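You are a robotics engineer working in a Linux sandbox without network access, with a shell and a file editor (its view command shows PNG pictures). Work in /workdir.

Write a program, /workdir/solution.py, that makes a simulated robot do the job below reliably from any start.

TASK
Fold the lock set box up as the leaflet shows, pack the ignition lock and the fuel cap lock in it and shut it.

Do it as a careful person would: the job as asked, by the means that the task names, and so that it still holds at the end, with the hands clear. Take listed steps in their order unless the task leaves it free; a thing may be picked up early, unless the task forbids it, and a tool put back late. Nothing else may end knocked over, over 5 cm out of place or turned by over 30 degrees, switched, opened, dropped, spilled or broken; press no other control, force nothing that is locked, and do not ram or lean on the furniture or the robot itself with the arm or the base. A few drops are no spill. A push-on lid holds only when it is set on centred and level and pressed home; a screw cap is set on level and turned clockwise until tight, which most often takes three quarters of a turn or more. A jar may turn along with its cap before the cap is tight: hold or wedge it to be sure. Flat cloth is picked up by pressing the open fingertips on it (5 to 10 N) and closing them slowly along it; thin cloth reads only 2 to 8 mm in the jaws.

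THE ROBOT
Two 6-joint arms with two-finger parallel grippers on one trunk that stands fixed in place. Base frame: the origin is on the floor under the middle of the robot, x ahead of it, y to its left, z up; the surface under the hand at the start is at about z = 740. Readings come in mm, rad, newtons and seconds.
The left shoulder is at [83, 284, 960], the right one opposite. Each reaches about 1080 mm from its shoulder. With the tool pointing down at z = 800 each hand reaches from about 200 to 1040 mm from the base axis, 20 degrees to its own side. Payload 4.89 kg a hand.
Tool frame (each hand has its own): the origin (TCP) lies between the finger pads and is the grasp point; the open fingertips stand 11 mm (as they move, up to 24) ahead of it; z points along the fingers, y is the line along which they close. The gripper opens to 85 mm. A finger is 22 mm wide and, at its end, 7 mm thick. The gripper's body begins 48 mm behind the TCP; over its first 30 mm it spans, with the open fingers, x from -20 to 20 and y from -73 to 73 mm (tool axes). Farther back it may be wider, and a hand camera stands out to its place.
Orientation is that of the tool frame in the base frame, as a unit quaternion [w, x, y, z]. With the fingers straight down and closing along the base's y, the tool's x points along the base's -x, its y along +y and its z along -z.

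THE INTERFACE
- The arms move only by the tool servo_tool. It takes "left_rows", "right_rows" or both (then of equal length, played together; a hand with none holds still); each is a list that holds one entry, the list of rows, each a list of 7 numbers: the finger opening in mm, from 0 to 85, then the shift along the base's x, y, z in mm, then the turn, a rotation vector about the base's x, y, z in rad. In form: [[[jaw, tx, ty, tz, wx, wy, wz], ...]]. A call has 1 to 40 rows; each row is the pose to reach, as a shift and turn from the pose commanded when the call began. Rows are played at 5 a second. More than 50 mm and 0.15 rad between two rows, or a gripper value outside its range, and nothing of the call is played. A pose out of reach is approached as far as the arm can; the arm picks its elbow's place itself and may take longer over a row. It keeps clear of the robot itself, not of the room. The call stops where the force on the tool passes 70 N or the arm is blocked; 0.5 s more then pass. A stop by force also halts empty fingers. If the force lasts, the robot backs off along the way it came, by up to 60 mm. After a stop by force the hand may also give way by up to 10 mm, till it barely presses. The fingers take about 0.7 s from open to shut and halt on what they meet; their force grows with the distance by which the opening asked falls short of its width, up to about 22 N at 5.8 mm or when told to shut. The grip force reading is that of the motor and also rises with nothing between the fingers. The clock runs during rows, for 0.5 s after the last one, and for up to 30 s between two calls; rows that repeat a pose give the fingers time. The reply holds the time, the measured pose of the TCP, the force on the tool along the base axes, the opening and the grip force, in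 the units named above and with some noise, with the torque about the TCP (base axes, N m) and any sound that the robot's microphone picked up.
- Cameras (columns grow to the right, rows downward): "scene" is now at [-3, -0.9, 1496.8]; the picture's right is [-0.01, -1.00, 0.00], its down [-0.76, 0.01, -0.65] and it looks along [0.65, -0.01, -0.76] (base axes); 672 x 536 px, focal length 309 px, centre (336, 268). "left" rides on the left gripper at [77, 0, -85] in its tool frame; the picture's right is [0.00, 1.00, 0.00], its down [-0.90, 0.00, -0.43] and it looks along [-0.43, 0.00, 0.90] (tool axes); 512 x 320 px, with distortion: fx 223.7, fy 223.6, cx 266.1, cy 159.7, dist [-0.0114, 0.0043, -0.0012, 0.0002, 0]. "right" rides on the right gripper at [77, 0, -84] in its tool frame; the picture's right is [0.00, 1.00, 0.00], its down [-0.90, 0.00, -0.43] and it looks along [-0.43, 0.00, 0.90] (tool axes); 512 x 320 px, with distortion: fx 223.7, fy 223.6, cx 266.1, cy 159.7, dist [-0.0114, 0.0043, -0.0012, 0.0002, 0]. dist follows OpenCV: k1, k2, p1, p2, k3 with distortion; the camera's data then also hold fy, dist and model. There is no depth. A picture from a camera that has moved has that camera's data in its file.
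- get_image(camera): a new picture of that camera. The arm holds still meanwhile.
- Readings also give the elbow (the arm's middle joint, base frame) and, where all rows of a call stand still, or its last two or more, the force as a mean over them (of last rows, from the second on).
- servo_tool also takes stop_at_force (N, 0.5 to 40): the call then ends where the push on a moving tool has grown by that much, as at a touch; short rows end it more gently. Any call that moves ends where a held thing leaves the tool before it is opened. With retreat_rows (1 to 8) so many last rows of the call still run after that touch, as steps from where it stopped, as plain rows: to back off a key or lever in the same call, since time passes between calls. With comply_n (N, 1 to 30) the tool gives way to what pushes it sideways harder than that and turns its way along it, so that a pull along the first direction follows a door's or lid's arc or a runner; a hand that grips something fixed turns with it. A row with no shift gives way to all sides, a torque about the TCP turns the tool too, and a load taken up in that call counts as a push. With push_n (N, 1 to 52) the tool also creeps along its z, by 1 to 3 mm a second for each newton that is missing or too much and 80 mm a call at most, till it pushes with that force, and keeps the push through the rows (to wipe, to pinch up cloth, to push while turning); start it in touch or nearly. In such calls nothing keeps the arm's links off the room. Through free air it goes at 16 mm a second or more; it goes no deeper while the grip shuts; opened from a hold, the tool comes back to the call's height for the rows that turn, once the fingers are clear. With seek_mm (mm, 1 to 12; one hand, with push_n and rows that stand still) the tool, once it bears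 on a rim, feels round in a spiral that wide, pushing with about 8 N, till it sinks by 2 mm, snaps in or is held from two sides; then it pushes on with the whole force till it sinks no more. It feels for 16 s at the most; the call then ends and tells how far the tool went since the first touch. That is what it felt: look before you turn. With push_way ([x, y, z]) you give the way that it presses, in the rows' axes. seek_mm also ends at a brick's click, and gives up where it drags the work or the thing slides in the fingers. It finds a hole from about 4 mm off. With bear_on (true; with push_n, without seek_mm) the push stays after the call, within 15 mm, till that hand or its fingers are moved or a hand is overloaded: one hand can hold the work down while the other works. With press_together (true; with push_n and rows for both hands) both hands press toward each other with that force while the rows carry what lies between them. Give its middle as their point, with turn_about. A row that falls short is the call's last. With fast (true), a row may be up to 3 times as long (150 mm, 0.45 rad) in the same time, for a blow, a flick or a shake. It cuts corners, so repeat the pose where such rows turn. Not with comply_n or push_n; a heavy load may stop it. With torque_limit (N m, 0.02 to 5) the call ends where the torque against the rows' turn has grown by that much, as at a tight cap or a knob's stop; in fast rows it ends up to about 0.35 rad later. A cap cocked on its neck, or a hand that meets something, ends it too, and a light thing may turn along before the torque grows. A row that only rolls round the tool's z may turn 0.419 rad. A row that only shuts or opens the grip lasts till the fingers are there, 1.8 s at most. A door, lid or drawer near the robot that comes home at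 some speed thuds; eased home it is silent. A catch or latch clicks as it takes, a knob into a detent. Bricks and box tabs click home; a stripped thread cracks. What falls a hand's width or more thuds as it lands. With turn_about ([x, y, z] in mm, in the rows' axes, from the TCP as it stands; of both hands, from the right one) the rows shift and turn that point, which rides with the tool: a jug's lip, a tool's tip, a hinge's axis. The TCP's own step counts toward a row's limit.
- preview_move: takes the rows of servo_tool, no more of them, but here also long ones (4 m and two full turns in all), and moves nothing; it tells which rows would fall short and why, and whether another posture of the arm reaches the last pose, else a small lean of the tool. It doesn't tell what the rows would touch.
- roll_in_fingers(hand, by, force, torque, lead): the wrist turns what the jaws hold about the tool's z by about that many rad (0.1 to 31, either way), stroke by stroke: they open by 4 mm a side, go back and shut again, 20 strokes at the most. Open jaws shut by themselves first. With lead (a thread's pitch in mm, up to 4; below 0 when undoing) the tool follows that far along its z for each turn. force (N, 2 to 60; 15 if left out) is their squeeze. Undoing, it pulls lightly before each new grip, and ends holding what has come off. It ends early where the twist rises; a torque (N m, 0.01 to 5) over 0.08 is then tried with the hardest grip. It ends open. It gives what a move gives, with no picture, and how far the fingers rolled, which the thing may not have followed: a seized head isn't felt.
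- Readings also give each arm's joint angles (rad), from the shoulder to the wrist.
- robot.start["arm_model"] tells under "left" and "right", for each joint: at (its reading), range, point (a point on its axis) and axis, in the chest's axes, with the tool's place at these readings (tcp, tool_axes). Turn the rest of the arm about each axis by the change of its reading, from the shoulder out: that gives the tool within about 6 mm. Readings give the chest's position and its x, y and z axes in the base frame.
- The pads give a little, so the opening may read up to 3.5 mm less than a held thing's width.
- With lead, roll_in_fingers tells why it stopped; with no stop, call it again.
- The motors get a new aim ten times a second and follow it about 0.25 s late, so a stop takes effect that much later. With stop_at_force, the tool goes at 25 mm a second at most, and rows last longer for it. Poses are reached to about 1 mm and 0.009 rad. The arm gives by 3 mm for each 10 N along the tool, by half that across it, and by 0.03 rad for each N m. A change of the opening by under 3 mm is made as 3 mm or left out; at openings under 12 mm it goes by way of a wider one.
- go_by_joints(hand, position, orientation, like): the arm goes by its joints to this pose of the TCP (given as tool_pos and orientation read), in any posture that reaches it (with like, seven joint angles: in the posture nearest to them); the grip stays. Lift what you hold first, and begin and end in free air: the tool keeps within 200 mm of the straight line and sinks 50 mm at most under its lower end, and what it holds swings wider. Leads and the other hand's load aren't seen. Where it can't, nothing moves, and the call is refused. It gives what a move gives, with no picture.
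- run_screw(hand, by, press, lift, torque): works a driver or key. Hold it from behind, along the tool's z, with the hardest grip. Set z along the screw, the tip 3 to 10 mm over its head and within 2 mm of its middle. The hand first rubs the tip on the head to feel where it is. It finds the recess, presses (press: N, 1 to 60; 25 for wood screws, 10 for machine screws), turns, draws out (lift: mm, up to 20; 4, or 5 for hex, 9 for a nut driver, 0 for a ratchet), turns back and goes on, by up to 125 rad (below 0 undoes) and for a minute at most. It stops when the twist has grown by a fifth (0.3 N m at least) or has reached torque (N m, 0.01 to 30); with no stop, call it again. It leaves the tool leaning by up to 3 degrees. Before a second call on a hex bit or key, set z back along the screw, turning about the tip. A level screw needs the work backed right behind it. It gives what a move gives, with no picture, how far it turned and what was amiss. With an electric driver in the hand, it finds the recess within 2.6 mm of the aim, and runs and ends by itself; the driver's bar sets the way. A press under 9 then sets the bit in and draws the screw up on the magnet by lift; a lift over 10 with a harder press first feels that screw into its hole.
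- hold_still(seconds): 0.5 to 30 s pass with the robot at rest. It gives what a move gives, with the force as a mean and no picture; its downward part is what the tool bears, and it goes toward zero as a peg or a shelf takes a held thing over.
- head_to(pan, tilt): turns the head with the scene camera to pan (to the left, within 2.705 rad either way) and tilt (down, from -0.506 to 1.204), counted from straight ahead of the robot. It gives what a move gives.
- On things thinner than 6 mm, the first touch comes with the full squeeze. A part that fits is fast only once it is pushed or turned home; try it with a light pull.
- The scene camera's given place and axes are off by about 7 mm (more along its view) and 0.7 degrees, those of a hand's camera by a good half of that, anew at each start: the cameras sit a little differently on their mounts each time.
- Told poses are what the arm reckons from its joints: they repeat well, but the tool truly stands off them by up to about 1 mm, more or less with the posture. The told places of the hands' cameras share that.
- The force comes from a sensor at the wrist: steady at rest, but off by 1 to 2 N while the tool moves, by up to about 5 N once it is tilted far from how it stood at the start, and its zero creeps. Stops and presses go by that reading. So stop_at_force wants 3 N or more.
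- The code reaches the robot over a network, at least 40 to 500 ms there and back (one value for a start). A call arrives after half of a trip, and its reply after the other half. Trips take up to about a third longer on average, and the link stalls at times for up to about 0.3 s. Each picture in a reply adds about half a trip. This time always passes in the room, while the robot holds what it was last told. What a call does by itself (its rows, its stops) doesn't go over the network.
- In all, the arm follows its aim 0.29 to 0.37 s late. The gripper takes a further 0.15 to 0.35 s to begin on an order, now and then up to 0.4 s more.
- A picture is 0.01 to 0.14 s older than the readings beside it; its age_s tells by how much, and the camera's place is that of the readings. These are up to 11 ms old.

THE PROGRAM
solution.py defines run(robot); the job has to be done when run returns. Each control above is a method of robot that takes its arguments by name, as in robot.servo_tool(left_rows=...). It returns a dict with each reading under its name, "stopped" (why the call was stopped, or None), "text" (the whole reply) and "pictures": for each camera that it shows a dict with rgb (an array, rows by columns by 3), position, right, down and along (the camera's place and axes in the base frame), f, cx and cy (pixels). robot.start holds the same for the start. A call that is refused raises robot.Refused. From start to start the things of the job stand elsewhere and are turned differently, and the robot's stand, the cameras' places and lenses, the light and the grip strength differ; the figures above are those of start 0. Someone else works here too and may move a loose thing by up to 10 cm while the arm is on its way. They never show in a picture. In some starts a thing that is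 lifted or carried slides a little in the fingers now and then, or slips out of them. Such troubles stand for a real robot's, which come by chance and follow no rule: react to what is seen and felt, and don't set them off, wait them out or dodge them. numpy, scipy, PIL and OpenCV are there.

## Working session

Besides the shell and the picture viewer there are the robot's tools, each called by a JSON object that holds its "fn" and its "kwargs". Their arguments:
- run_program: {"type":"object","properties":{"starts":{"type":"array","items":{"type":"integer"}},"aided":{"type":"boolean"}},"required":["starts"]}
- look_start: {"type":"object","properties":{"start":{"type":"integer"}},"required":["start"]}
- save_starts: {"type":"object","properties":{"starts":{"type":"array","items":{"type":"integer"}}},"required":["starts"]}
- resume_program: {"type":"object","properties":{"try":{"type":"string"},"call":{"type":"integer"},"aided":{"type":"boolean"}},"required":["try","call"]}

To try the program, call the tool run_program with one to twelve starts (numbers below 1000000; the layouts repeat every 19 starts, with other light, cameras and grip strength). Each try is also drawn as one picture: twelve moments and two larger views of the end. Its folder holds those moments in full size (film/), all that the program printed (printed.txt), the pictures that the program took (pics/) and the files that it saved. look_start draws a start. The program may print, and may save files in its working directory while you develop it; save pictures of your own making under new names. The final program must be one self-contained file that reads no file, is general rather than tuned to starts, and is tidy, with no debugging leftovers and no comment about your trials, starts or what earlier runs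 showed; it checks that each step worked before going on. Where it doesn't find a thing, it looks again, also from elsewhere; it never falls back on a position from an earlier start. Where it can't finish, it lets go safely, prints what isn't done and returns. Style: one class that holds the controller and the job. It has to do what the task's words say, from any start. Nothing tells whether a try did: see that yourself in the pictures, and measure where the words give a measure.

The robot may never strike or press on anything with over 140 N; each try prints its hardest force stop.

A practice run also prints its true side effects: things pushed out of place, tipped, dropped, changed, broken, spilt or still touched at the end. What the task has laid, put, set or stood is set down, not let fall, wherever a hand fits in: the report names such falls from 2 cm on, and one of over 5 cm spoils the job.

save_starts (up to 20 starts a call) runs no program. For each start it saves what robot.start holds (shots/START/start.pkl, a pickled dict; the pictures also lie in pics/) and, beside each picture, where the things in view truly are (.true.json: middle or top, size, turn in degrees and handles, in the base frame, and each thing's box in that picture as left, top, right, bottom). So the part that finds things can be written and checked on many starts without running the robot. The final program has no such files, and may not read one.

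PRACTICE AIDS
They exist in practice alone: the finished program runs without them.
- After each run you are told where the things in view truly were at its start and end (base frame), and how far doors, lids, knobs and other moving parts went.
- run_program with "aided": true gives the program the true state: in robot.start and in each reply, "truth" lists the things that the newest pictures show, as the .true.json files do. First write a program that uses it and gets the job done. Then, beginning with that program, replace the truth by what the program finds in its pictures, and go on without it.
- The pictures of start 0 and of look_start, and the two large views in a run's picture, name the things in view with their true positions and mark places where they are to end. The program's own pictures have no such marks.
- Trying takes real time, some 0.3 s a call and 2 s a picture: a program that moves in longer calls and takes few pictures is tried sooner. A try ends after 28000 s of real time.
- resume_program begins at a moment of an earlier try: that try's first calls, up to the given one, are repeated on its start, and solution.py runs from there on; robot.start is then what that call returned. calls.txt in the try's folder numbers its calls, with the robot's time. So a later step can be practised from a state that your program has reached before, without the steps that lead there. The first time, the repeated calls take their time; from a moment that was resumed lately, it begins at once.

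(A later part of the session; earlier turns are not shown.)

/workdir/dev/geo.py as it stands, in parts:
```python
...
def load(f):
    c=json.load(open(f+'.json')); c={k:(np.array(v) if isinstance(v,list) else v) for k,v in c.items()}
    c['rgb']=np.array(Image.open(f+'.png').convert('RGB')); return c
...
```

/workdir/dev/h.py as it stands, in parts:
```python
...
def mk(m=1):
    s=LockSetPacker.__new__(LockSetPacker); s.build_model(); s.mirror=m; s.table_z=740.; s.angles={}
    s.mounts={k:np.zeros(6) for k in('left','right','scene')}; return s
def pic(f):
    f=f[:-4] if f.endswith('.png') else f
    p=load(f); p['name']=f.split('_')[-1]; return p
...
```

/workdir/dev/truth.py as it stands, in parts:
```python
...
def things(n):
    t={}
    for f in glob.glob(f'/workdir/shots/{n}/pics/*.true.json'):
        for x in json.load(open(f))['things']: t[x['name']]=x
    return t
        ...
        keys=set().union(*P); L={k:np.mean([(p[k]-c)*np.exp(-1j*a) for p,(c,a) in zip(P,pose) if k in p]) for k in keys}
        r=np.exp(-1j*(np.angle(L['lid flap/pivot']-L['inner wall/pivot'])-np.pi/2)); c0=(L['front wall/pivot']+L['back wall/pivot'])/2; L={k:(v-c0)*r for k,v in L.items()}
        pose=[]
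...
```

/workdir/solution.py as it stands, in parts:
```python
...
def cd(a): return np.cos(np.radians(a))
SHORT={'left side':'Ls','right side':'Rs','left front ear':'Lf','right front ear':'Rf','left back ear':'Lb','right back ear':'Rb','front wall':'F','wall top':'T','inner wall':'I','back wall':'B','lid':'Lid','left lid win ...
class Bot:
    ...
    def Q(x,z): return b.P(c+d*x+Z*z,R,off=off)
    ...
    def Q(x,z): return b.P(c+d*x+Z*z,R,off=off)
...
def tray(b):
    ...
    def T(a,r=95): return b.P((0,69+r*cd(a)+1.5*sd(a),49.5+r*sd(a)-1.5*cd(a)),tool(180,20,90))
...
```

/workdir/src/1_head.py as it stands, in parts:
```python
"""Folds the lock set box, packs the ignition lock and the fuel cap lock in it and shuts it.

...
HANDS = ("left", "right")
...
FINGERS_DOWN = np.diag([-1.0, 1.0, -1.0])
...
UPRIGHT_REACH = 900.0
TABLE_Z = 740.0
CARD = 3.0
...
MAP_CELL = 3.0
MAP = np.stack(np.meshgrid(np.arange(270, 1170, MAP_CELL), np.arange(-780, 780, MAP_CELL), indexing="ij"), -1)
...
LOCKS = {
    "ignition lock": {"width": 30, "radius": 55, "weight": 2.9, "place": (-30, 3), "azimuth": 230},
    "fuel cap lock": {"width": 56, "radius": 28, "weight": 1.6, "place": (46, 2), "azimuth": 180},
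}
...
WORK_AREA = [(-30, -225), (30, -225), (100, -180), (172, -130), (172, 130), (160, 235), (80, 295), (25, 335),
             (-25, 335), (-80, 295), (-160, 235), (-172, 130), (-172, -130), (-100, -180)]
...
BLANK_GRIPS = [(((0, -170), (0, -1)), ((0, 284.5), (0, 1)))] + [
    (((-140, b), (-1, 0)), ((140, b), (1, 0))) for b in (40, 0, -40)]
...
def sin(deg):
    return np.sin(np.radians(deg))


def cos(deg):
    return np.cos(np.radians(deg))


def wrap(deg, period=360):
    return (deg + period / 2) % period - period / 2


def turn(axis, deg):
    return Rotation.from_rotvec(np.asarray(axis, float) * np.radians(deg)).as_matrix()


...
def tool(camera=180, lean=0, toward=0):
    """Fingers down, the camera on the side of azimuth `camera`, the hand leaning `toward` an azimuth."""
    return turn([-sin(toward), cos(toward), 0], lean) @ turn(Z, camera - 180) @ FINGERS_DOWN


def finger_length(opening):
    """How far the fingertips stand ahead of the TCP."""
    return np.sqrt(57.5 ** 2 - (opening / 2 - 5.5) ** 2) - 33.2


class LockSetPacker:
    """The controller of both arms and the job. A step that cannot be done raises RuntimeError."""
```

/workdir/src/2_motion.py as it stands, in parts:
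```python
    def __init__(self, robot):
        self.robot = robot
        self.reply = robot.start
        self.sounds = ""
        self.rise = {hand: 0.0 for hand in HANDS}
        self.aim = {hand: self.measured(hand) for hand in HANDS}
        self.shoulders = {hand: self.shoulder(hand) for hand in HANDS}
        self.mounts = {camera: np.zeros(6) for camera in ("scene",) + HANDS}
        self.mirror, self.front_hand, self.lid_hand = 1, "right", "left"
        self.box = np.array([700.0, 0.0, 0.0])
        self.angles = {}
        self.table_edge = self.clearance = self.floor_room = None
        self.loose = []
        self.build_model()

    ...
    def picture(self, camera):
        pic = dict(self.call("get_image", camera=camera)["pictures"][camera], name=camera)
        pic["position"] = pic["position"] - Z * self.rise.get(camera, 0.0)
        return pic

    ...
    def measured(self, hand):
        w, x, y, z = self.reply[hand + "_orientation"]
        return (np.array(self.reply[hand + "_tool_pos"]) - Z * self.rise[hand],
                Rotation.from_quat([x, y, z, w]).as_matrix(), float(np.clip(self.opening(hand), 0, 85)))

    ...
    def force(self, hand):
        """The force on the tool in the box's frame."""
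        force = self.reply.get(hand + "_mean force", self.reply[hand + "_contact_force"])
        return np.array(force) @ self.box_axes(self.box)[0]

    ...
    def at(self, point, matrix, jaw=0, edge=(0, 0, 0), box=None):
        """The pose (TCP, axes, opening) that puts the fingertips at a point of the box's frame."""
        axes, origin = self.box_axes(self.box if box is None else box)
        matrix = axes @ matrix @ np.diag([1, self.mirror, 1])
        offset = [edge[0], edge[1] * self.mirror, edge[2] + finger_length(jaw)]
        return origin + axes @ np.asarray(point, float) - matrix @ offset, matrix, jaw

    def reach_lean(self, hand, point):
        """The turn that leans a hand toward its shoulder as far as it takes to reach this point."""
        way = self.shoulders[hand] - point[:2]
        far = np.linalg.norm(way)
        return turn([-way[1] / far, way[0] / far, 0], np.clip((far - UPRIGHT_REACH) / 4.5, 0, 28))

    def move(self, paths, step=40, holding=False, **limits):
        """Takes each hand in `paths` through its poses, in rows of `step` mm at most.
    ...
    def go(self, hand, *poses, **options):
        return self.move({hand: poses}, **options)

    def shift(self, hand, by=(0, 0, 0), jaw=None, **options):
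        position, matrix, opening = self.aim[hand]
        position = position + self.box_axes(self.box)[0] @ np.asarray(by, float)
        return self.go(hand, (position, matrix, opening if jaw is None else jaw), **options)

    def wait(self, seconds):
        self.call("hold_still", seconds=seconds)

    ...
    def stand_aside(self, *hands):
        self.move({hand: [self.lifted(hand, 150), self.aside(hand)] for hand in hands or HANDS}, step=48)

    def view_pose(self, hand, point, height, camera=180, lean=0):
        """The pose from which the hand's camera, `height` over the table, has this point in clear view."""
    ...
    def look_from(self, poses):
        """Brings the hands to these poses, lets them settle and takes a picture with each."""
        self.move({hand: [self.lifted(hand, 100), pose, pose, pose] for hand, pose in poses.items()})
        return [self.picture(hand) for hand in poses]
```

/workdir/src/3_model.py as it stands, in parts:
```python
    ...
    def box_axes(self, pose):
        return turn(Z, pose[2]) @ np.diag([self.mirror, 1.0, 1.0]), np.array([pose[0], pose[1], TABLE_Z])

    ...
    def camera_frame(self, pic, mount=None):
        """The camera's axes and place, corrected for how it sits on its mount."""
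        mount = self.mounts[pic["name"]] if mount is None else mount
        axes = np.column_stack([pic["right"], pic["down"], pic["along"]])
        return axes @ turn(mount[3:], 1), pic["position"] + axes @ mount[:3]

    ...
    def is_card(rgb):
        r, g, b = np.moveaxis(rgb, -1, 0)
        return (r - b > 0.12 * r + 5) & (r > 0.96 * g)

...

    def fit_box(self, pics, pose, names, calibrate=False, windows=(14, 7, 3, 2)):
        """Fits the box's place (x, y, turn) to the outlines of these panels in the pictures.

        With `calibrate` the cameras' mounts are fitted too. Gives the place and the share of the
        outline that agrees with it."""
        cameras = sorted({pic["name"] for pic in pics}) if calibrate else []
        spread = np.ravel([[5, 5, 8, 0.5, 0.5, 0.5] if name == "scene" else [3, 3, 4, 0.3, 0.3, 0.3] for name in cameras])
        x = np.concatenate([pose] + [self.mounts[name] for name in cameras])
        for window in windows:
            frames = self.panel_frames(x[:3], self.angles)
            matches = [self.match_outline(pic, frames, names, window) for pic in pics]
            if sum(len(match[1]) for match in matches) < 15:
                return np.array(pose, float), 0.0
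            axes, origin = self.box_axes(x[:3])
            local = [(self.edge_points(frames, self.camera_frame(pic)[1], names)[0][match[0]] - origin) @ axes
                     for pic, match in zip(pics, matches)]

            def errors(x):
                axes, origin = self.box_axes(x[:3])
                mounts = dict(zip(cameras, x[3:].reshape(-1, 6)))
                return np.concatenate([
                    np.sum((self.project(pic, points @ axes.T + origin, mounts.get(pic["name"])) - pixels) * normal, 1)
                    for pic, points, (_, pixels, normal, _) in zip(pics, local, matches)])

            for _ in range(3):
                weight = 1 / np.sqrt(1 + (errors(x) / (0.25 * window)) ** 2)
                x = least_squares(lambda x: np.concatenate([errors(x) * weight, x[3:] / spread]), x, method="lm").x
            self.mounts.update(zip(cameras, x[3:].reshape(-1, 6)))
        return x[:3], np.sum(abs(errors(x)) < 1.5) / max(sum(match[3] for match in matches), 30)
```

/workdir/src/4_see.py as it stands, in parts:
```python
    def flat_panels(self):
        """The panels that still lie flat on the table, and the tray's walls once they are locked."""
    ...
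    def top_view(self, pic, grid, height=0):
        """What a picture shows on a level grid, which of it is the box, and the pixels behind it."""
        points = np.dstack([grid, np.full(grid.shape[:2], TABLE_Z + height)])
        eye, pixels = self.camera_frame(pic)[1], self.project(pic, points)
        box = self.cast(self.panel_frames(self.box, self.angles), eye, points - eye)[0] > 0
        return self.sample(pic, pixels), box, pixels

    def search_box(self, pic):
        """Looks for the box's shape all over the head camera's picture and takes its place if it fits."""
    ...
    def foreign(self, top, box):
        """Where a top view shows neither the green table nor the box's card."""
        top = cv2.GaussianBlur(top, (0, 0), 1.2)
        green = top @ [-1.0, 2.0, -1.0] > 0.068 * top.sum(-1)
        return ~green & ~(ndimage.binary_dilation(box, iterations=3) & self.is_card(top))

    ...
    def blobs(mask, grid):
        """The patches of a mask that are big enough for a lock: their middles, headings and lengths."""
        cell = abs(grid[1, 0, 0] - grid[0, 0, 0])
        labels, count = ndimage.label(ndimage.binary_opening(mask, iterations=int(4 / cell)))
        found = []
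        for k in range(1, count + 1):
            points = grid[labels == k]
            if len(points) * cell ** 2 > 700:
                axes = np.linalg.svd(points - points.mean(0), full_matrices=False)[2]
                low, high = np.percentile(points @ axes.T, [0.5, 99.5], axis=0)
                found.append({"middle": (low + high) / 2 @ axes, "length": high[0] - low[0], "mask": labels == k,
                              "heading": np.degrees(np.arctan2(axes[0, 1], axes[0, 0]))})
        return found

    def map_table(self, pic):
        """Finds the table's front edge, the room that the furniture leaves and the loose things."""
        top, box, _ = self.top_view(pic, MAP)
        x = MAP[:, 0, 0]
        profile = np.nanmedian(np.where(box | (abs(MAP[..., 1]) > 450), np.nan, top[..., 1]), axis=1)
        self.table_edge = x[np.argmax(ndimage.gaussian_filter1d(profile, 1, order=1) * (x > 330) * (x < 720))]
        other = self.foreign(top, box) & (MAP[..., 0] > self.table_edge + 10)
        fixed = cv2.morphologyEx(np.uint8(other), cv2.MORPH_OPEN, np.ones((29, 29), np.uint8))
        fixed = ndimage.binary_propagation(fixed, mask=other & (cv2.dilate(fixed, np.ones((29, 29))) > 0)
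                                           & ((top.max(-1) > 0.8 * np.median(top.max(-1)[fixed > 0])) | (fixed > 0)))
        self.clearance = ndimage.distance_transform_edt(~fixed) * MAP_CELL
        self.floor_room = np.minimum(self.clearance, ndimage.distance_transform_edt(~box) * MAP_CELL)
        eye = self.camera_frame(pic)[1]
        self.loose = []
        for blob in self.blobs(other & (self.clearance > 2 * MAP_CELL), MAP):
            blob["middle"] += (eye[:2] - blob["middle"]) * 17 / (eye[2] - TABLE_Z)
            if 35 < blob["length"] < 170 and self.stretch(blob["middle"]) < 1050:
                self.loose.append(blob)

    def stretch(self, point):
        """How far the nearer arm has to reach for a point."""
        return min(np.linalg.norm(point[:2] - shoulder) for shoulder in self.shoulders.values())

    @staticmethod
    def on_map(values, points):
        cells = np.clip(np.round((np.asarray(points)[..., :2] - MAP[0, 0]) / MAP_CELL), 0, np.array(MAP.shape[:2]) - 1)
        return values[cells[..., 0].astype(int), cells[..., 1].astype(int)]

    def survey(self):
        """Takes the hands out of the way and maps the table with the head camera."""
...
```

View /workdir/v/a.png

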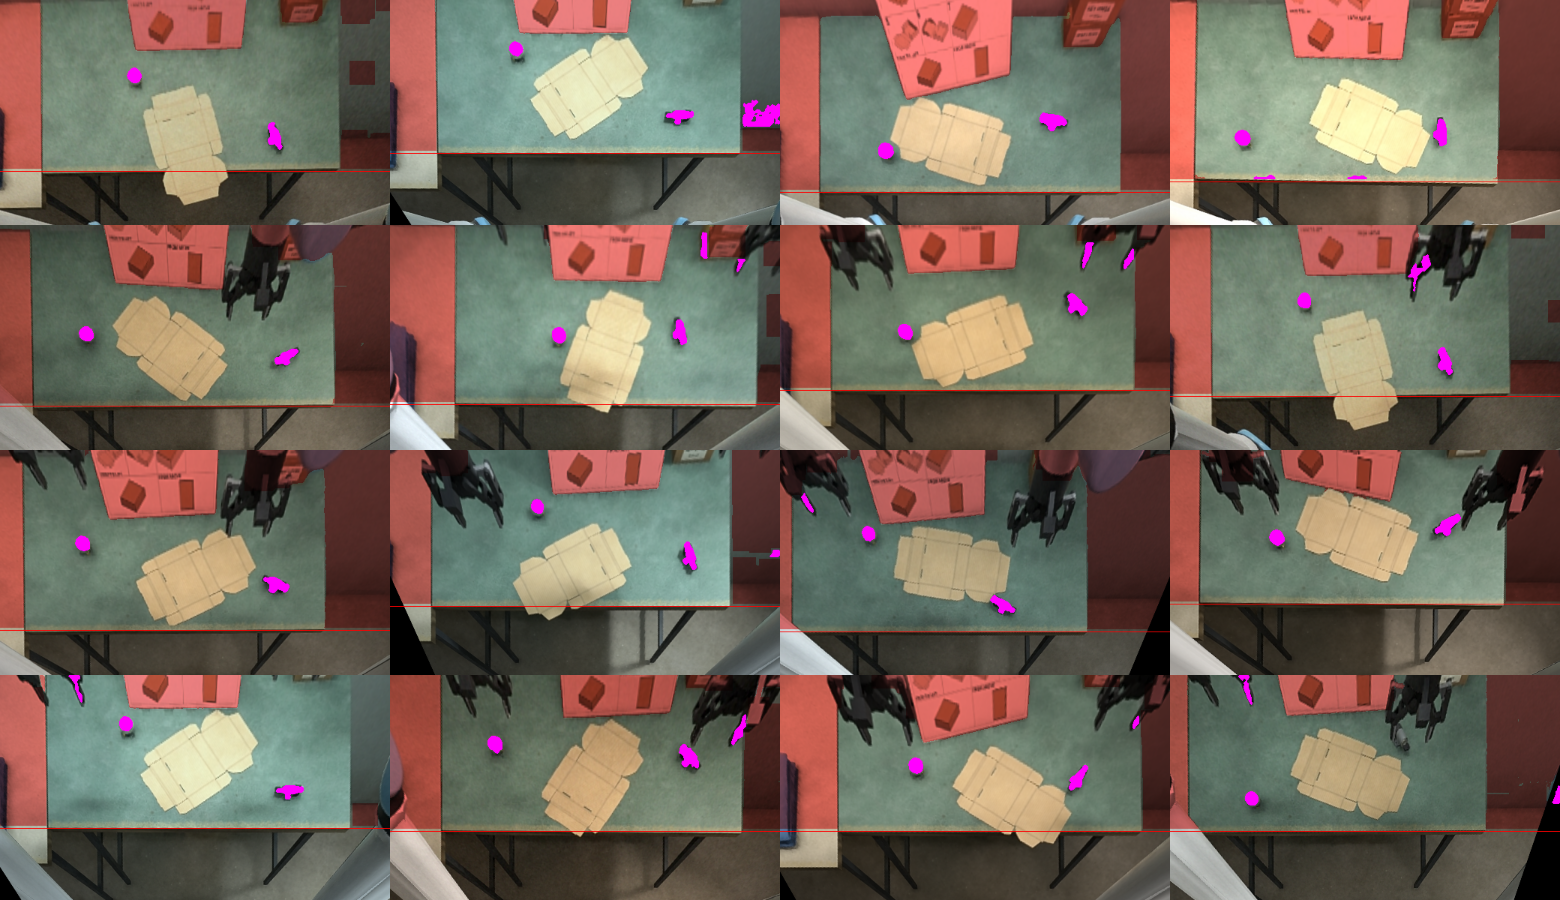

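```bash
cd /workdir && python3 - <<'E'
s=open('src/4_see.py').read()
a=s.index('    def map_table'); b=s.index('    def stretch')
s=s[:a]+'''    def map_table(self, pic):
        """Finds the table's edges, the room that the furniture leaves and the loose things."""
        top, box, _ = self.top_view(pic, MAP)
        other = self.foreign(top, box)
        x, y = MAP[:, 0, 0], MAP[0, :, 1]
        across = np.nanmedian(np.where(box, np.nan, top[..., 1])[:, abs(y) < 450], axis=1)
        self.table_edge = x[np.argmax(ndimage.gaussian_filter1d(across, 1, order=1) * (x > 330) * (x < 720))]
        along = np.median((top[..., 1] * ~other)[abs(x - self.table_edge - 170) < 130], axis=0)
        along = ndimage.gaussian_filter1d(along, 1, order=1) * (abs(y) > 400)
        other &= ~(self.is_card(top) & (x < self.table_edge + 40)[:, None])
        other |= (y <= y[np.argmax(along * (y < 0))]) | (y >= y[np.argmin(along * (y > 0))])
        other &= (x > self.table_edge + 10)[:, None]
        large = cv2.morphologyEx(np.uint8(other), cv2.MORPH_OPEN, np.ones((29, 29), np.uint8))
        fixed = other & ndimage.binary_dilation(large, iterations=8)
        self.clearance = ndimage.distance_transform_edt(~fixed) * MAP_CELL
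        self.floor_room = np.minimum(self.clearance, ndimage.distance_transform_edt(~box) * MAP_CELL)
        eye = self.camera_frame(pic)[1]
        self.loose = []
        for blob in self.blobs(other & ~fixed, MAP):
            blob["middle"] += (eye[:2] - blob["middle"]) * 17 / (eye[2] - TABLE_Z)
            if 35 < blob["length"] < 170 and self.stretch(blob["middle"]) < 1050:
                self.loose.append(blob)

'''+s[b:]
s=s.replace('''"length": high[0] - low[0], "mask": labels == k,
                              "heading"''','''"length": high[0] - low[0],
                              "heading"''')
s+='''
    def look_at_box(self):
        """A picture from each hand, one over either half of the box."""
        axes, origin = self.box_axes(self.box)
        middle = origin + axes[:, 1] * 65
        return self.look_from({hand: self.view_pose(hand, middle + Y * np.sign(self.shoulders[hand][1]) * 135, 270)
                               for hand in HANDS})

    def locate_box(self):
        """Finds the box afresh with all three cameras, and what else is on the table."""
        for _ in range(3):
            scene = self.survey()
            pics = self.look_at_box()
            pose, agreement = self.fit_box(pics, self.box, self.flat_panels(), windows=(40, 20, 10, 5, 3))
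            if agreement > 0.4:
                self.box = pose
                self.fit_mounts(pics, scene)
                return pics
        raise RuntimeError("the hands' cameras do not find the box")

    def fit_mounts(self, pics, scene=None):
        """Brings the cameras into agreement about the flat blank, and the map with them."""
        if not self.angles and not self.calibrated:
            self.box = self.fit_box(pics, self.box, list(self.panels), calibrate=True, windows=(8, 4, 2))[0]
        if scene is not None:
            if not self.angles:
                self.fit_box([scene], self.box, list(self.panels), calibrate=True, windows=(40, 20, 10, 5), still=True)
            self.map_table(scene)

    def calibrate(self):
        """Looks at the flat blank from three sides with each hand, which shows how the cameras sit."""
        axes, origin = self.box_axes(self.box)
        pics = []
        for hand in HANDS:
            self.stand_aside()
            for camera, aim in ((95, 45), (180, 25), (265, 45)):
                point = origin + axes[:, 1] * 55 + aim * np.array([cos(camera), sin(camera), 0])
                if camera == 95:
                    self.go(hand, self.view_pose(hand, point, 280))
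                pics += self.look_from({hand: self.view_pose(hand, point, 280, camera, 8)})
        self.stand_aside()
        mounts = dict(self.mounts)
        pose, agreement = self.fit_box(pics, self.box, list(self.panels), calibrate=True)
        self.calibrated = agreement > 0.7
        self.box, self.mounts = (pose, self.mounts) if self.calibrated else (self.box, mounts)
        return self.calibrated

    def inspect(self):
        """Looks at the box from above and follows it if it has moved. Gives the pictures."""
        pics = self.look_at_box()
        pose, agreement = self.fit_box(pics, self.box, self.flat_panels(), windows=(10, 5, 3, 2))
        if agreement < 0.5:
            return self.locate_box()
        self.box = pose
        return pics
'''
open('src/4_see.py','w').write(s)
s=open('src/3_model.py').read()
s=s.replace("def fit_box(self, pics, pose, names, calibrate=False, windows=(14, 7, 3, 2)):","def fit_box(self, pics, pose, names, calibrate=False, still=False, windows=(14, 7, 3, 2)):")
s=s.replace('''With `calibrate` the cameras' mounts are fitted too. Gives the place and the share of the
        outline that agrees with it.''','''With `calibrate` the cameras' mounts are fitted too, with `still` only they. Gives the place
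        and the share of the outline that agrees with it.''')
s=s.replace('''        spread = np.ravel([[5, 5, 8, 0.5, 0.5, 0.5] if name == "scene" else [3, 3, 4, 0.3, 0.3, 0.3] for name in cameras])
''','''        spread = np.concatenate([[1e-3 if still else 1e3] * 3] + [MOUNT_SPREAD[name] for name in cameras])
        expected = np.concatenate([pose, np.zeros(6 * len(cameras))])
''')
s=s.replace("x = least_squares(lambda x: np.concatenate([errors(x) * weight, x[3:] / spread]), x, method=\"lm\").x","x = least_squares(lambda x: np.r_[errors(x) * weight, (x - expected) / spread], x, method=\"lm\").x")
open('src/3_model.py','w').write(s)
s=open('src/1_head.py').read()
s=s.replace('UPRIGHT_REACH','MOUNT_SPREAD = {"scene": [5, 5, 8, 0.6, 0.6, 0.6], **{hand: [3, 3, 4, 0.35, 0.35, 0.35] for hand in HANDS}}\nUPRIGHT_REACH',1)
open('src/1_head.py','w').write(s)
s=open('src/2_motion.py').read()
s=s.replace('''        self.mirror, self.front_hand''','''        self.calibrated = False
        self.mirror, self.front_hand''')
open('src/2_motion.py','w').write(s)
E
cat > src/5_place.py <<'E'

    # ------------------------------------------------------------------ laying the blank out for folding

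    def feel_table(self):
        """Touches a free spot of the table with each hand, which tells at what height it reads there."""
        room = np.minimum(self.floor_room, MAP[..., 0] - self.table_edge)
        for blob in self.loose:
            room = np.minimum(room, np.linalg.norm(MAP - blob["middle"], axis=-1) - 55)
        for hand in HANDS:
            wanted = [self.table_edge + 120, np.sign(self.shoulders[hand][1]) * 250]
            spot = MAP.reshape(-1, 2)[np.argmax(np.minimum(room, 70) * 10 - np.linalg.norm(MAP - wanted, axis=-1))]

            def over(height):
                return np.array([*spot, TABLE_Z + height + finger_length(0)]), FINGERS_DOWN, 0

            self.go(hand, over(130), over(50), over(50))
            if not self.go(hand, over(-12), step=3, stop_at_force=5) and abs(self.tip(hand)[2]) < 10:
                self.rise[hand] += self.tip(hand)[2]
                self.aim[hand] = self.measured(hand)[:2] + (0,)
            self.go(hand, over(50))
            self.stand_aside(hand)

    def choose_way_round(self):
        self.mirror = 1 if abs(wrap(self.box[2])) <= 90 else -1
        self.lid_hand, self.front_hand = HANDS[::self.mirror]

    def laid_out(self):
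        """Whether the box lies where both hands reach all of it and the table bears it."""
        x, y, yaw = self.box
        return (abs(x - self.table_edge - 171) < 9 and -135 < y * self.mirror < 5
                and abs(wrap(yaw - 90 * (1 - self.mirror))) < 4)

    def in_base(self, points, box):
        axes, origin = self.box_axes(box)
        return np.asarray(points, float)[..., :2] @ axes[:2, :2].T + origin[:2]

    def slide_path(self, goal, bulge):
        """Places of the blank on its way to the goal, swerving toward the robot by `bulge`."""
        swing = wrap(goal[2] - self.box[2])
        start, end = self.in_base((0, 55), self.box), self.in_base((0, 55), goal)
        path = []
        for t in np.linspace(0, 1, 8 + int((np.linalg.norm(end - start) + 4 * abs(swing) + 2 * bulge) / 12)):
            yaw = self.box[2] + swing * t
            middle = start + (end - start) * t - [bulge * sin(180 * t), 0]
            path.append(np.array([*(middle - self.in_base((0, 55), (0, 0, yaw))), yaw]))
        return path

    def room_beside(self, path, fingers=()):
        """For each cell of the map, how far it is from the blank's way and from the work area at its end."""
        taken = np.zeros(MAP.shape[:2], np.uint8)
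        outline = np.vstack([panel[3] for panel in self.panels.values()]
                            + [np.add(finger, corner) for finger in fingers for corner in ((12, 12), (-12, -12))])
        for shape in [self.in_base(outline, box) for box in path] + [self.in_base(WORK_AREA, path[-1])]:
            cv2.fillConvexPoly(taken, cv2.convexHull(np.int32((shape - MAP[0, 0])[:, ::-1] / MAP_CELL + 0.5)), 1)
        return cv2.distanceTransform(1 - taken, cv2.DIST_L2, 5) * MAP_CELL

    def plan_slide(self):
        """Chooses the goal, the path and the grip, and lists the loose things that are in the way."""
        outline = np.vstack([points for points, _ in self.edges.values()])
        plans = []
        for side, bulge, grip in itertools.product((-65, -45, -85, -25, -105), (0, 30, 70), BLANK_GRIPS):
            goal = np.array([self.table_edge + 171, side * self.mirror, 90 * (1 - self.mirror)])
            path = self.slide_path(goal, bulge)
            fingers = [np.add(point, np.multiply(normal, 16)) for point, normal in grip]
            tracks = np.array([self.in_base(fingers, box) for box in path])
            hands = HANDS if np.mean(tracks[:, 0, 1] - tracks[:, 1, 1]) > 0 else HANDS[::-1]
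            gaps = np.array([self.on_map(self.clearance, self.in_base(outline, box)).min() for box in path])
            reach = max(np.linalg.norm(tracks[:, k] - self.shoulders[hand], axis=1).max() for k, hand in enumerate(hands))
            work = max(np.linalg.norm(self.in_base(point, goal) - self.shoulders[hand])
                       for hand, point in ((self.front_hand, (159, -25)), (self.lid_hand, (135, 90))))
            room = self.room_beside(path, fingers)
            blocking = [blob for blob in self.loose if self.on_map(room, blob["middle"]) < blob["length"] / 2 + 20]
            cost = (20 * max(min(gaps[0], 20) - gaps.min(), 0) + 20 * max(35 - self.on_map(self.clearance, tracks).min(), 0)
                    + 20 * max(self.table_edge + 15 - tracks[..., 0].min(), 0) + max(reach - UPRIGHT_REACH, 0)
                    + 10 * max(work - UPRIGHT_REACH, 0) + 30 * len(blocking) + 0.3 * abs(side + 65) + 0.2 * bulge
                    + 10 * BLANK_GRIPS.index(grip))
            plans.append((cost, path, dict(zip(hands, grip)), blocking, room))
        return min(plans, key=lambda plan: plan[0])[1:]

    def slide_blank(self, path, grip):
        """Pinches the flat blank between the sides of both hands' fingertips and slides it along the path."""
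        axes = self.box_axes(path[len(path) // 2])[0]

        def poses(box, gap, height):
            for hand, (point, normal) in grip.items():
                way = 1 if (axes @ [*normal, 0])[0] < 0 else -1
                matrix = tool(np.degrees(np.arctan2(way * normal[1], way * normal[0])))
                place = (*np.add(point, np.multiply(normal, gap)), height)
                own = self.box_axes(box)[0]
                lean = own.T @ self.reach_lean(hand, self.at(place, matrix, box=box)[0] + 11 * own @ [*normal, 0]) @ own
                yield self.at(place, lean @ matrix, edge=(-11 * way, 0, 0), box=box)

        def both(stations, **options):
            self.move(dict(zip(grip, zip(*[poses(*station) for station in stations]))), **options)

        both([(path[0], 10, 140), (path[0], 10, 60), (path[0], 10, 60)])
        pose, agreement = self.fit_box([self.picture(hand) for hand in grip], self.box, self.flat_panels())
        if agreement > 0.3 and np.linalg.norm((pose - self.box) * [1, 1, 4]) < 9:
            both([(path[0], 10, 12)])
            both([(path[0], 10, -0.7), (path[0], -1.5, -0.7)], step=4)
            if max(self.tip(hand)[2] for hand in grip) < 1.5:
                both([(box, -1.5, -0.7) for box in path])
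                self.box = path[-1]
            both([(self.box, 8, -0.7), (self.box, 8, 10)], step=4)
        both([(self.box, 10, 140)])

    def lay_out_blank(self):
        """Slides the blank to the middle of the table, square to the robot, and clears the room round it."""
        self.locate_box()
        self.feel_table()
        for _ in range(9):
            self.choose_way_round()
            if self.laid_out():
                path, grip, room = None, None, self.room_beside([self.box])
                blocking = [blob for blob in self.loose if self.on_map(room, blob["middle"]) < blob["length"] / 2 + 12]
            else:
                path, grip, blocking, room = self.plan_slide()
            if blocking:
                self.park(blocking[0], room)
            elif path:
                self.slide_blank(path, grip)
            elif self.calibrated or (self.calibrate() and self.laid_out()):
                return
            self.locate_box()
        raise RuntimeError("the blank could not be laid out for folding")
E
cat > src/6_fold.py <<'E'

    # ------------------------------------------------------------------ folding

    def hold_down(self, hand, point, matrix, force):
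        """Pins the card to the table with the shut fingertips."""
        self.go(hand, self.at((*point, 90), matrix), self.at((*point, 14), matrix))
        before = self.force(hand)
        self.go(hand, self.at((*point, CARD - force / 2.2), matrix), step=4)
        change = self.force(hand) - before
        if change[2] < 0.4 * force:
            raise RuntimeError("the holding finger does not bear on the card")
        self.shift(hand, (0.35 * change[0], 0.35 * change[1], 0))

    def crease_pose(self, crease, way, matrix, out, up):
        """The pose with the finger's inner face `out` from a crease, in the panel's way, and `up` over it."""
        way = np.array([*way, 0.0])
        return self.at(np.array([*crease, CARD / 2]) + way * out + Z * up, matrix, edge=-11 * way @ matrix)

    def pry(self, hand, crease, way, width, matrix, angle=60, grip=16):
        """Raises a flat panel by its cut edge, pressing toward the crease. Gives the crease's place as felt."""
        def pose(out, up):
            return self.crease_pose(crease, way, matrix, out, up)

        def arc(angle, radius):
            return pose(radius * cos(angle), radius * sin(angle) - 1.5 * cos(angle))

        self.go(hand, pose(width + 8, 90), pose(width + 8, 8))
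        before, radius = self.force(hand), width - 4
        self.go(hand, pose(width + 7, -2), pose(width + 3, -2), pose(radius, -2), step=3)
        for _ in range(4):
            missing = grip - (self.force(hand) - before)[:2] @ way
            if missing < 2:
                break
            radius -= min(missing / 2.4, 4)
            self.go(hand, pose(radius, -2), step=2)
        error = (self.tip(hand, -11 * np.array([*way, 0]) @ matrix)[:2] - crease) @ way - width + 0.7
        crease, radius = np.add(crease, np.multiply(way, error)), radius - error
        self.go(hand, *[arc(a, radius) for a in range(5, angle + 1, 5)])
        self.go(hand, arc(angle - 5, width + 6), arc(45, width + 14), arc(10, width + 14), step=8)
        return crease

    def overbend(self, hand, crease, way, width, matrix, angle, dwell):
        """Pushes a raised panel over to `angle` and keeps it there, so that it springs back to upright."""
        def pose(a):
            if a <= 90:
                return self.crease_pose(crease, way, matrix, width * cos(a) + 1.5 * sin(a), width * sin(a) - 12)
            radius = width - 12
            return self.crease_pose(crease, way, matrix, radius * cos(a) + 1.5 * sin(a), radius * sin(a) - 1.5 * cos(a))

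        self.go(hand, *[pose(a) for a in [*np.arange(30, angle, 8), angle]])
        if dwell:
            self.wait(dwell)
        self.go(hand, *[pose(a) for a in np.arange(angle - 10, 60, -10)],
                self.crease_pose(crease, way, matrix, width / 2 + 8, 90))

    def fold_up(self, hand, crease, way, width, matrix, angle, dwell, grip=16):
        crease = self.pry(hand, crease, way, width, matrix, grip=grip)
        self.overbend(hand, crease, way, width, matrix, angle, dwell)

    def fold_sides(self):
        self.inspect()
        self.go(self.front_hand, self.at((0, -200, 140), tool()))
        self.hold_down(self.lid_hand, (0, 25), tool(180, 35, 90), 26)
        for s in (-1, 1):
            self.fold_up(self.front_hand, (s * 91.5, -25), (s, 0), 48.5, tool(), 149, 10)
        self.go(self.front_hand, self.at((0, -160, 120), tool()))
        self.let_go(self.lid_hand, 55)
        self.angles.update({"side+": 90, "side-": 90})

    def let_go(self, hand, back):
        """Lifts a holding finger off the card and draws it back along b."""
        point, (_, matrix, _) = self.tip(hand), self.aim[hand]
        matrix = self.box_axes(self.box)[0].T @ matrix @ np.diag([1, self.mirror, 1])
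        self.go(hand, self.at((*point[:2], 14), matrix), self.at((point[0], point[1] + back, 110), matrix))

    def swing_ear(self, hand, side, end, angle, dwell):
        """Swings an ear of a standing side into the tray."""
        def pose(a, gap=0, height=14):
            along, out = np.array([-side * sin(a), end * cos(a)]), np.array([side * cos(a), end * sin(a)])
            point = np.array([side * 94, end * 65.5]) + 42 * along + out * (1.5 + gap + abs(out) @ [11, 14])
            return self.at((*point, height), tool())

        self.go(hand, pose(0, 18, 74), pose(0, 18))
        self.go(hand, *[pose(a) for a in np.linspace(0, angle, 19)])
        self.wait(dwell)
        self.go(hand, *[pose(a) for a in np.linspace(angle, 60, 8)], pose(60, 5, 74))

    def fold_ears(self):
        for name, end, hand, holder in (("front ear", -1, self.front_hand, self.lid_hand),
                                        ("back ear", 1, self.lid_hand, self.front_hand)):
            self.inspect()
            self.go(hand, self.at((0, end * 160, 120), tool()))
            self.hold_down(holder, (0, -end * 25), tool(180, 35, -end * 90), 14)
            for side in (1, -1):
                self.swing_ear(hand, side, end, 150, 4)
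            self.go(hand, self.at((0, end * 160, 120), tool()))
            self.let_go(holder, -end * 45)
            self.angles.update({name + "+": 90, name + "-": 90})

    def fold_front(self):
        """Raises the front wall, rolls its inner half over the ears and presses the tabs into their slots."""
        hand, holder, holding = self.front_hand, self.lid_hand, tool(180, 38, 90)
        self.inspect()
        self.go(hand, self.at((0, -200, 120), tool(-90)))
        self.hold_down(holder, (0, -92), holding, 22)
        self.pry(hand, (0, -120.5), (0, -1), 49.5, tool(-90), 65, 15)
        self.go(hand, self.at((0, -210, 14), tool(180, 20, -90)))
        self.let_go(holder, 42)
        self.hold_down(holder, (0, 45), holding, 18)

        raising = tool(-90, 20, -90)
        self.go(hand, self.at((0, -200, 14), raising))
        self.go(hand, *[self.at((0, -69 - 88 * cos(a), 8 + 72 * sin(a)), raising) for a in range(0, 91, 10)], step=10)
        self.go(hand, self.at((0, -58, 80), raising), self.at((0, -48, 74), raising))
        self.go(hand, self.at((0, -90, 84), raising), self.at((0, -150, 84), raising), step=15)

        def jaws(b, z, opening, lean=20):
            return self.at((40, b, z), tool(180, lean, -90), opening, edge=(0, opening / 2, 0))

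        roll = [jaws(-65 + 36 * sin(a) - 1.5 * cos(a), 53 + 36 * cos(a) + 1.5 * sin(a), opening, lean)
                for a, opening, lean in ((60, 56, 20), (75, 53, 20), (90, 47, 20), (105, 43, 15), (120, 39, 10),
                                         (135, 33, 5), (150, 25, 0), (165, 17, 0))]
        self.go(hand, jaws(-150, 80, 56))
        self.go(hand, jaws(-100, 78, 56), jaws(-50, 78, 56), step=10)
        self.go(hand, *roll[:6], step=4)
        self.go(hand, *roll[6:], step=4)
        self.let_go(holder, 15)
        self.go(hand, self.at((40, -65.5, 18), tool()))
        self.wait(1)

        def press(z):
            return self.at((-55, -65.5, z), tool(180, 35, 180), edge=(11, 0, 0))

        self.sounds = ""
        self.go(holder, self.at((-55, 60, 100), tool(180, 35, 180)), press(75), press(58))
        for z in range(52, 33, -3):
            self.go(holder, press(z), step=2)
            if self.sounds.count("click") >= 2:
                break
        self.go(holder, press(75), self.at((-55, 100, 100), tool(180, 35, 180)))
        self.shift(hand, jaw=30)
        self.shift(hand, (0, 0, 80))
        self.angles.update({"front": 90, "rim": 90, "inner": 90})

    def fold_lid_flaps(self):
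        hand, holder, holding = self.lid_hand, self.front_hand, tool(180, 35, -90)
        self.inspect()
        self.move({holder: [self.at((0, -20, 140), holding)], hand: [self.at((0, 260, 140), tool())]})
        self.hold_down(holder, (0, 157), holding, 22)
        for s in (-1, 1):
            self.fold_up(hand, (s * 87, 205), (s, 0), 40, tool(), 164, 10, grip=14)
        self.go(hand, self.at((60, 300, 120), tool()), self.at((0, 300, 120), tool(90)))
        self.let_go(holder, 0)
        self.hold_down(holder, (0, 178), holding, 24)
        self.fold_up(hand, (0, 245), (0, 1), 39, tool(90), 110, 0, grip=18)
        self.let_go(holder, -20)
        self.go(holder, self.at((0, -65, 140), tool()))
        self.angles.update({"wing+": 94, "wing-": 94, "flap": 52})
E
cat > src/7_locks.py <<'E'

    # ------------------------------------------------------------------ handling the locks

    def see_lock(self, pic, near):
        """The lock nearest to a point that lies wholly in a hand's picture, clear of the fingers."""
        grid = np.stack(np.meshgrid(*[np.arange(-190, 190, 1.25)] * 2, indexing="ij"), -1) + near
        top, box, pixels = self.top_view(pic, grid, 17)
        clear = (top.max(-1) > 0) & (pixels[..., 1] < 185) & (grid[..., 0] > self.table_edge + 5)
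        labels = ndimage.label(ndimage.binary_opening(self.foreign(top, box) | ~clear, iterations=3))[0]
        whole = (labels > 0) & ~np.isin(labels, labels[~clear])
        found = []
        for blob in self.blobs(whole, grid):
            if 45 < blob["length"] < 135:
                blob["name"] = "ignition lock" if blob["length"] > 80 else "fuel cap lock"
                found.append(blob)
        return min(found, key=lambda blob: np.linalg.norm(blob["middle"] - near), default=None)

    def hand_for(self, point):
        return min(HANDS, key=lambda hand: np.linalg.norm(point - self.shoulders[hand]))

    def examine(self, hand, near):
        """Looks down on what lies near a point. Gives the lock that is there, if any."""
        lock = None
        for height in (260, 330, 260):
            seen = self.see_lock(self.look_from({hand: self.view_pose(hand, near, height, lean=8)})[0], near)
            lock = seen or lock
            if seen and np.linalg.norm(seen["middle"] - near) < 30:
                break
            near = seen["middle"] if seen else near
        return lock

    def room_at(self, points, lock):
        """How far points are from the box, the furniture and all loose things but this lock."""
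        room = self.on_map(self.floor_room, points)
        for blob in self.loose:
            if np.linalg.norm(blob["middle"] - lock["middle"]) > 35:
                room = np.minimum(room, np.linalg.norm(points - blob["middle"], axis=-1) - blob["length"] / 2)
        return room

    def carrying_pose(self, hand, point, height, matrix, lock, jaw=0):
        """The pose with the fingertips, were they shut on the lock, `height` over a point of the table."""
        tip = np.array([*point, TABLE_Z + height])
        return tip - matrix[:, 2] * finger_length(LOCKS[lock["name"]]["width"]), matrix, jaw

    def holds(self, hand, lock):
        return abs(self.opening(hand) - LOCKS[lock["name"]]["width"]) < 8

    def grasp(self, hand, lock):
        """Takes hold of a lock and lifts it a little. Gives the hand's axes, or None if it has not got it."""
        width, middle = LOCKS[lock["name"]]["width"], lock["middle"]
        if lock["name"] == "ignition lock":
            azimuth = 180 + wrap(lock["heading"], 180)
        else:
            azimuth = max((180, 150, 210, 120, 240, 90, 270), key=lambda a: min(25, self.room_at(
                middle + np.outer([-1, 1], [-sin(a), cos(a)]) * (width / 2 + 18), lock).min()))
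        matrix = self.reach_lean(hand, middle) @ tool(azimuth)

        def over(height, jaw):
            return self.carrying_pose(hand, middle, height, matrix, lock, jaw)

        self.go(hand, over(110, width + 24), over(45, width + 24), over(45, width + 24))
        if self.go(hand, over(9, width + 24), step=4, stop_at_force=6):
            self.go(hand, over(9, 0))
            self.wait(0.5)
            if self.holds(hand, lock) and self.go(hand, over(22, 0), step=6, holding=True) and self.holds(hand, lock):
                return matrix
            self.go(hand, over(9, 0), step=3, stop_at_force=5)
            self.shift(hand, jaw=width + 24)
        self.go(hand, over(110, width + 24))
        return None

    def carry(self, hand, lock, matrix, goal, spin):
        """Carries a lock to over the goal, turning it by `spin`, no higher than what is in the way asks for."""
        start = lock["middle"]
        share = np.linspace(0, 1, int(np.linalg.norm(goal - start) / 12) + 6)
        points = start + np.outer(share, goal - start)
        high = ndimage.binary_dilation(self.room_at(points, lock) < LOCKS[lock["name"]]["radius"] + 15, iterations=2)
        heights = np.where(high, 72 if self.angles else 55, 22)
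        poses = [self.carrying_pose(hand, point, height, turn(Z, spin * t) @ matrix, lock)
                 for point, height, t in zip(points, heights, share)]
        poses.insert(0, self.carrying_pose(hand, start, heights[0], matrix, lock))
        return self.go(hand, *poses, step=20, holding=True) and self.holds(hand, lock)

    def set_down(self, hand, lock, floor):
        """Lowers the lock until it touches and opens the fingers. False, and lifted again, if it lands too high."""
        height = self.tip(hand)[2]
        self.shift(hand, (0, 0, floor + 4 - height), step=3, stop_at_force=4.5, holding=True)
        if self.holds(hand, lock) and self.tip(hand)[2] > floor + 17:
            self.shift(hand, (0, 0, height - self.tip(hand)[2]), step=10, holding=True)
            return False
        self.shift(hand, jaw=LOCKS[lock["name"]]["width"] + 10)
        self.shift(hand, (0, 0, 95))
        return True

    def park(self, blob, room):
        """Moves a lock to the nearest free spot that is out of the blank's way."""
        hand = self.hand_for(blob["middle"])
        self.stand_aside()
        lock = self.examine(hand, blob["middle"])
        if lock is None:
            return
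        radius = LOCKS[lock["name"]]["radius"]
        reach = np.linalg.norm(MAP - self.shoulders[hand], axis=-1)
        spare = np.min([room - 45, self.room_at(MAP, lock) - 50, MAP[..., 0] - self.table_edge - 40, 860 - reach,
                        MAP[..., 1] * np.sign(self.shoulders[hand][1])], axis=0) - radius
        spot = MAP.reshape(-1, 2)[np.argmax(20 * np.minimum(spare, 0) - np.linalg.norm(MAP - lock["middle"], axis=-1))]
        matrix = self.grasp(hand, lock)
        if matrix is not None and self.carry(hand, lock, matrix, spot, 0):
            self.set_down(hand, lock, 0)

    def pack(self, name):
        for _ in range(4):
            self.survey_quietly()
            length = 2 * LOCKS[name]["radius"]
            for blob in sorted(self.loose, key=lambda blob: abs(blob["length"] - length)):
                hand = self.hand_for(blob["middle"])
                self.stand_aside()
                lock = self.examine(hand, blob["middle"])
                if lock and lock["name"] == name:
                    break
            else:
                continue
            matrix = self.grasp(hand, lock)
            if matrix is None:
                continue
            self.picture(hand)
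            azimuth = np.degrees(np.arctan2(matrix[1, 0], matrix[0, 0])) % 360
            wanted = self.box[2] + (LOCKS[name]["azimuth"] if self.mirror > 0 else 180 - LOCKS[name]["azimuth"])
            if self.carry(hand, lock, matrix, self.in_base(LOCKS[name]["place"], self.box), wanted % 360 - azimuth):
                self.picture(hand)
                if self.set_down(hand, lock, CARD):
                    return
        raise RuntimeError(f"the {name} could not be packed")

    def survey_quietly(self):
        self.stand_aside()
        self.map_table(self.picture("scene"))
E
cat > src/8_shut.py <<'E'

    # ------------------------------------------------------------------ shutting the lid

    def raise_lid(self):
        """Lifts the lid by its flap, gets a finger under it and pushes it up and over the tray."""
        hand, holder, holding = self.lid_hand, self.front_hand, tool(180, 50, -90)
        flap = self.angles["flap"]
        self.go(holder, self.at((-91.5, -35, 110), holding), self.at((-91.5, -35, 60), holding))
        self.go(holder, self.at((-91.5, -35, 44), holding), step=3)

        def on_flap(a, jaw, out=22):
            b, z = 176 + out * cos(flap), out * sin(flap)
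            point = (0, 69 + b * cos(a) - z * sin(a), 1.5 + b * sin(a) + z * cos(a))
            return self.at(point, tool(180, flap - 90 + a, -90))[:2] + (jaw,)

        self.go(hand, on_flap(0, 28, 100), on_flap(0, 28))
        self.go(hand, on_flap(0, 0))
        self.go(hand, *[on_flap(a, 0) for a in range(4, 61, 4)])
        self.wait(3)
        self.go(hand, *[on_flap(a, 0) for a in range(56, 27, -4)])
        self.go(hand, on_flap(28, 36))
        self.go(hand, on_flap(28, 36, 70))

        def under(a):
            radius = 176 + a / 45
            return self.at((0, 69 + radius * cos(a), 1.5 + radius * sin(a)), tool(-90, np.clip(75 - a, 0, 52), 90),
                           edge=(11, 0, -25))

        low = tool(-90, 50, 90)
        self.go(hand, self.at((0, 310, 170), tool()), self.at((0, 310, 100), low), self.at((0, 280, 40), low))
        self.go(hand, under(14))
        self.go(hand, *[under(a) for a in range(18, 91, 3)])
        self.go(hand, *[self.at(self.lid_point(a, 104 + (a - 90) / 9), tool(-90), edge=(11, 0, 0))
                        for a in range(93, 136, 3)])
        self.go(holder, self.at((-91.5, -40, 60), holding), self.at((-91.5, -120, 90), holding),
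                self.at((-30, -260, 90), holding))

    @staticmethod
    def lid_point(angle, radius):
        """A point on the lid's outer face when the back wall stands and the lid has turned by `angle` in all."""
        return 0, 69 + radius * cos(angle) + 1.5 * sin(angle), 49.5 + radius * sin(angle) - 1.5 * cos(angle)

    def tuck_lid(self):
        """Lowers the lid while the other hand guides the flap in behind the front wall, and presses it home."""
        hand, guide = self.lid_hand, self.front_hand

        def on_lid(a):
            return self.at(self.lid_point(a, 95), tool(180, 20, 90))

        def on_flap(b, z):
            return self.at((0, b, z), tool(-90, 30, -90), edge=(-11, 0, 0))

        self.go(hand, on_lid(135))
        self.go(hand, *[on_lid(a) for a in range(138, 157, 3)])
        self.go(guide, on_flap(-150, 90), on_flap(-100, 84))
        self.go(guide, on_flap(-80, 84), on_flap(-70, 80), on_flap(-60, 76), on_flap(-52, 74), step=4)
        for a, b, z in ((159, -53, 68), (162, -55, 65), (165, -56, 65), (168, -58, 65)):
            self.move({hand: [on_lid(a)], guide: [on_flap(b, z)]}, step=3)
        self.go(guide, on_flap(-90, 70), on_flap(-120, 70))
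        self.go(hand, *[on_lid(a) for a in range(170, 183, 2)])
        self.wait(5)
        self.shift(hand, (0, 0, 20), step=4)
        self.shift(hand, (0, 0, 80))
        self.angles.update({"back": 90, "lid": 90, "flap": 88})

    def shut_lid(self):
        self.inspect()
        self.raise_lid()
        self.tuck_lid()
        self.inspect()

    # ------------------------------------------------------------------ the job

    def run(self):
        steps = [("laying the blank out", self.lay_out_blank),
                 ("folding the sides up", self.fold_sides),
                 ("folding the ears in", self.fold_ears),
                 ("locking the front wall", self.fold_front),
                 ("folding the lid's wings and flap up", self.fold_lid_flaps),
                 ("packing the ignition lock", lambda: self.pack("ignition lock")),
                 ("packing the fuel cap lock", lambda: self.pack("fuel cap lock")),
                 ("shutting the lid", self.shut_lid)]
        for k, (_, step) in enumerate(steps):
            try:
                step()
            except (RuntimeError, self.robot.Refused) as trouble:
                print(f"Stopped because {trouble}. Not done: " + ", ".join(name for name, _ in steps[k:]) + ".")
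                break
        else:
            print("The box is folded, both locks are in it and its lid is shut.")
        self.stand_aside()


def run(robot):
    LockSetPacker(robot).run()
E
cat > dev/devlog.py <<'E'


# ---- development only
import json, sys, traceback
np.set_printoptions(precision=1,suppress=True,linewidth=200)
LOG=open('log.txt','w')
def log(*a): print(*a,file=LOG); LOG.flush()
SHORT={'left side':'Ls','right side':'Rs','left front ear':'Lf','right front ear':'Rf','left back ear':'Lb','right back ear':'Rb','front wall':'F','wall top':'T','inner wall':'I','back wall':'B','lid':'Lid','left lid wing':'Lw','right lid wing':'Rw','lid flap':'Fl'}
REF={'left side':(-91.5,0),'right side':(91.5,0),'front wall':(0,-69.1),'back wall':(0,69.1),'lid':(0,117),'lid flap':(0,245.2),'left lid wing':(-86.9,181.3),'right lid wing':(86.9,181.3),'wall top':(0,-117)}
class Dev(LockSetPacker):
    n=0; truth={}; shots=[]
    def true_box(s):
        t=s.truth; b=t.get('lock set box')
        if not b: return None
        now=lambda k: abs(t.get('lock set box '+k,{}).get('now',9))<1
        A=[(0,0)];Q=[b['centre'][:2]]
        for k,v in REF.items():
            if 'lock set box '+k not in t or (k=='wall top' and not now('front wall')) or ('lid' in k and not now('back wall')) or ('lid ' in k and not now('lid')): continue
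            A.append(v);Q.append(t['lock set box '+k]['pivot'][:2])
        A=np.array(A,float)@[1,1j];Q=np.array(Q)@[1,1j]
        a=np.angle(np.sum((Q-Q.mean())*np.conj(A-A.mean()))) if len(A)>2 else np.radians(b['yaw'])
        c=Q.mean()-A.mean()*np.exp(1j*a); return np.array([c.real,c.imag,np.degrees(a)])
    def call(s,name,**kw):
        r=LockSetPacker.call(s,name,**kw); s.n+=1
        if r.get('truth'): s.truth={t['name']:t for t in r['truth']}
        f=sys._getframe(1); st=[]
        while f:
            if f.f_code.co_name not in('call','go','move','shift','<listcomp>','<lambda>','run','wait','both','wrapped','picture') and f.f_globals is globals(): st.append(f'{f.f_code.co_name}:{f.f_lineno}' if not st else f.f_code.co_name)
            f=f.f_back
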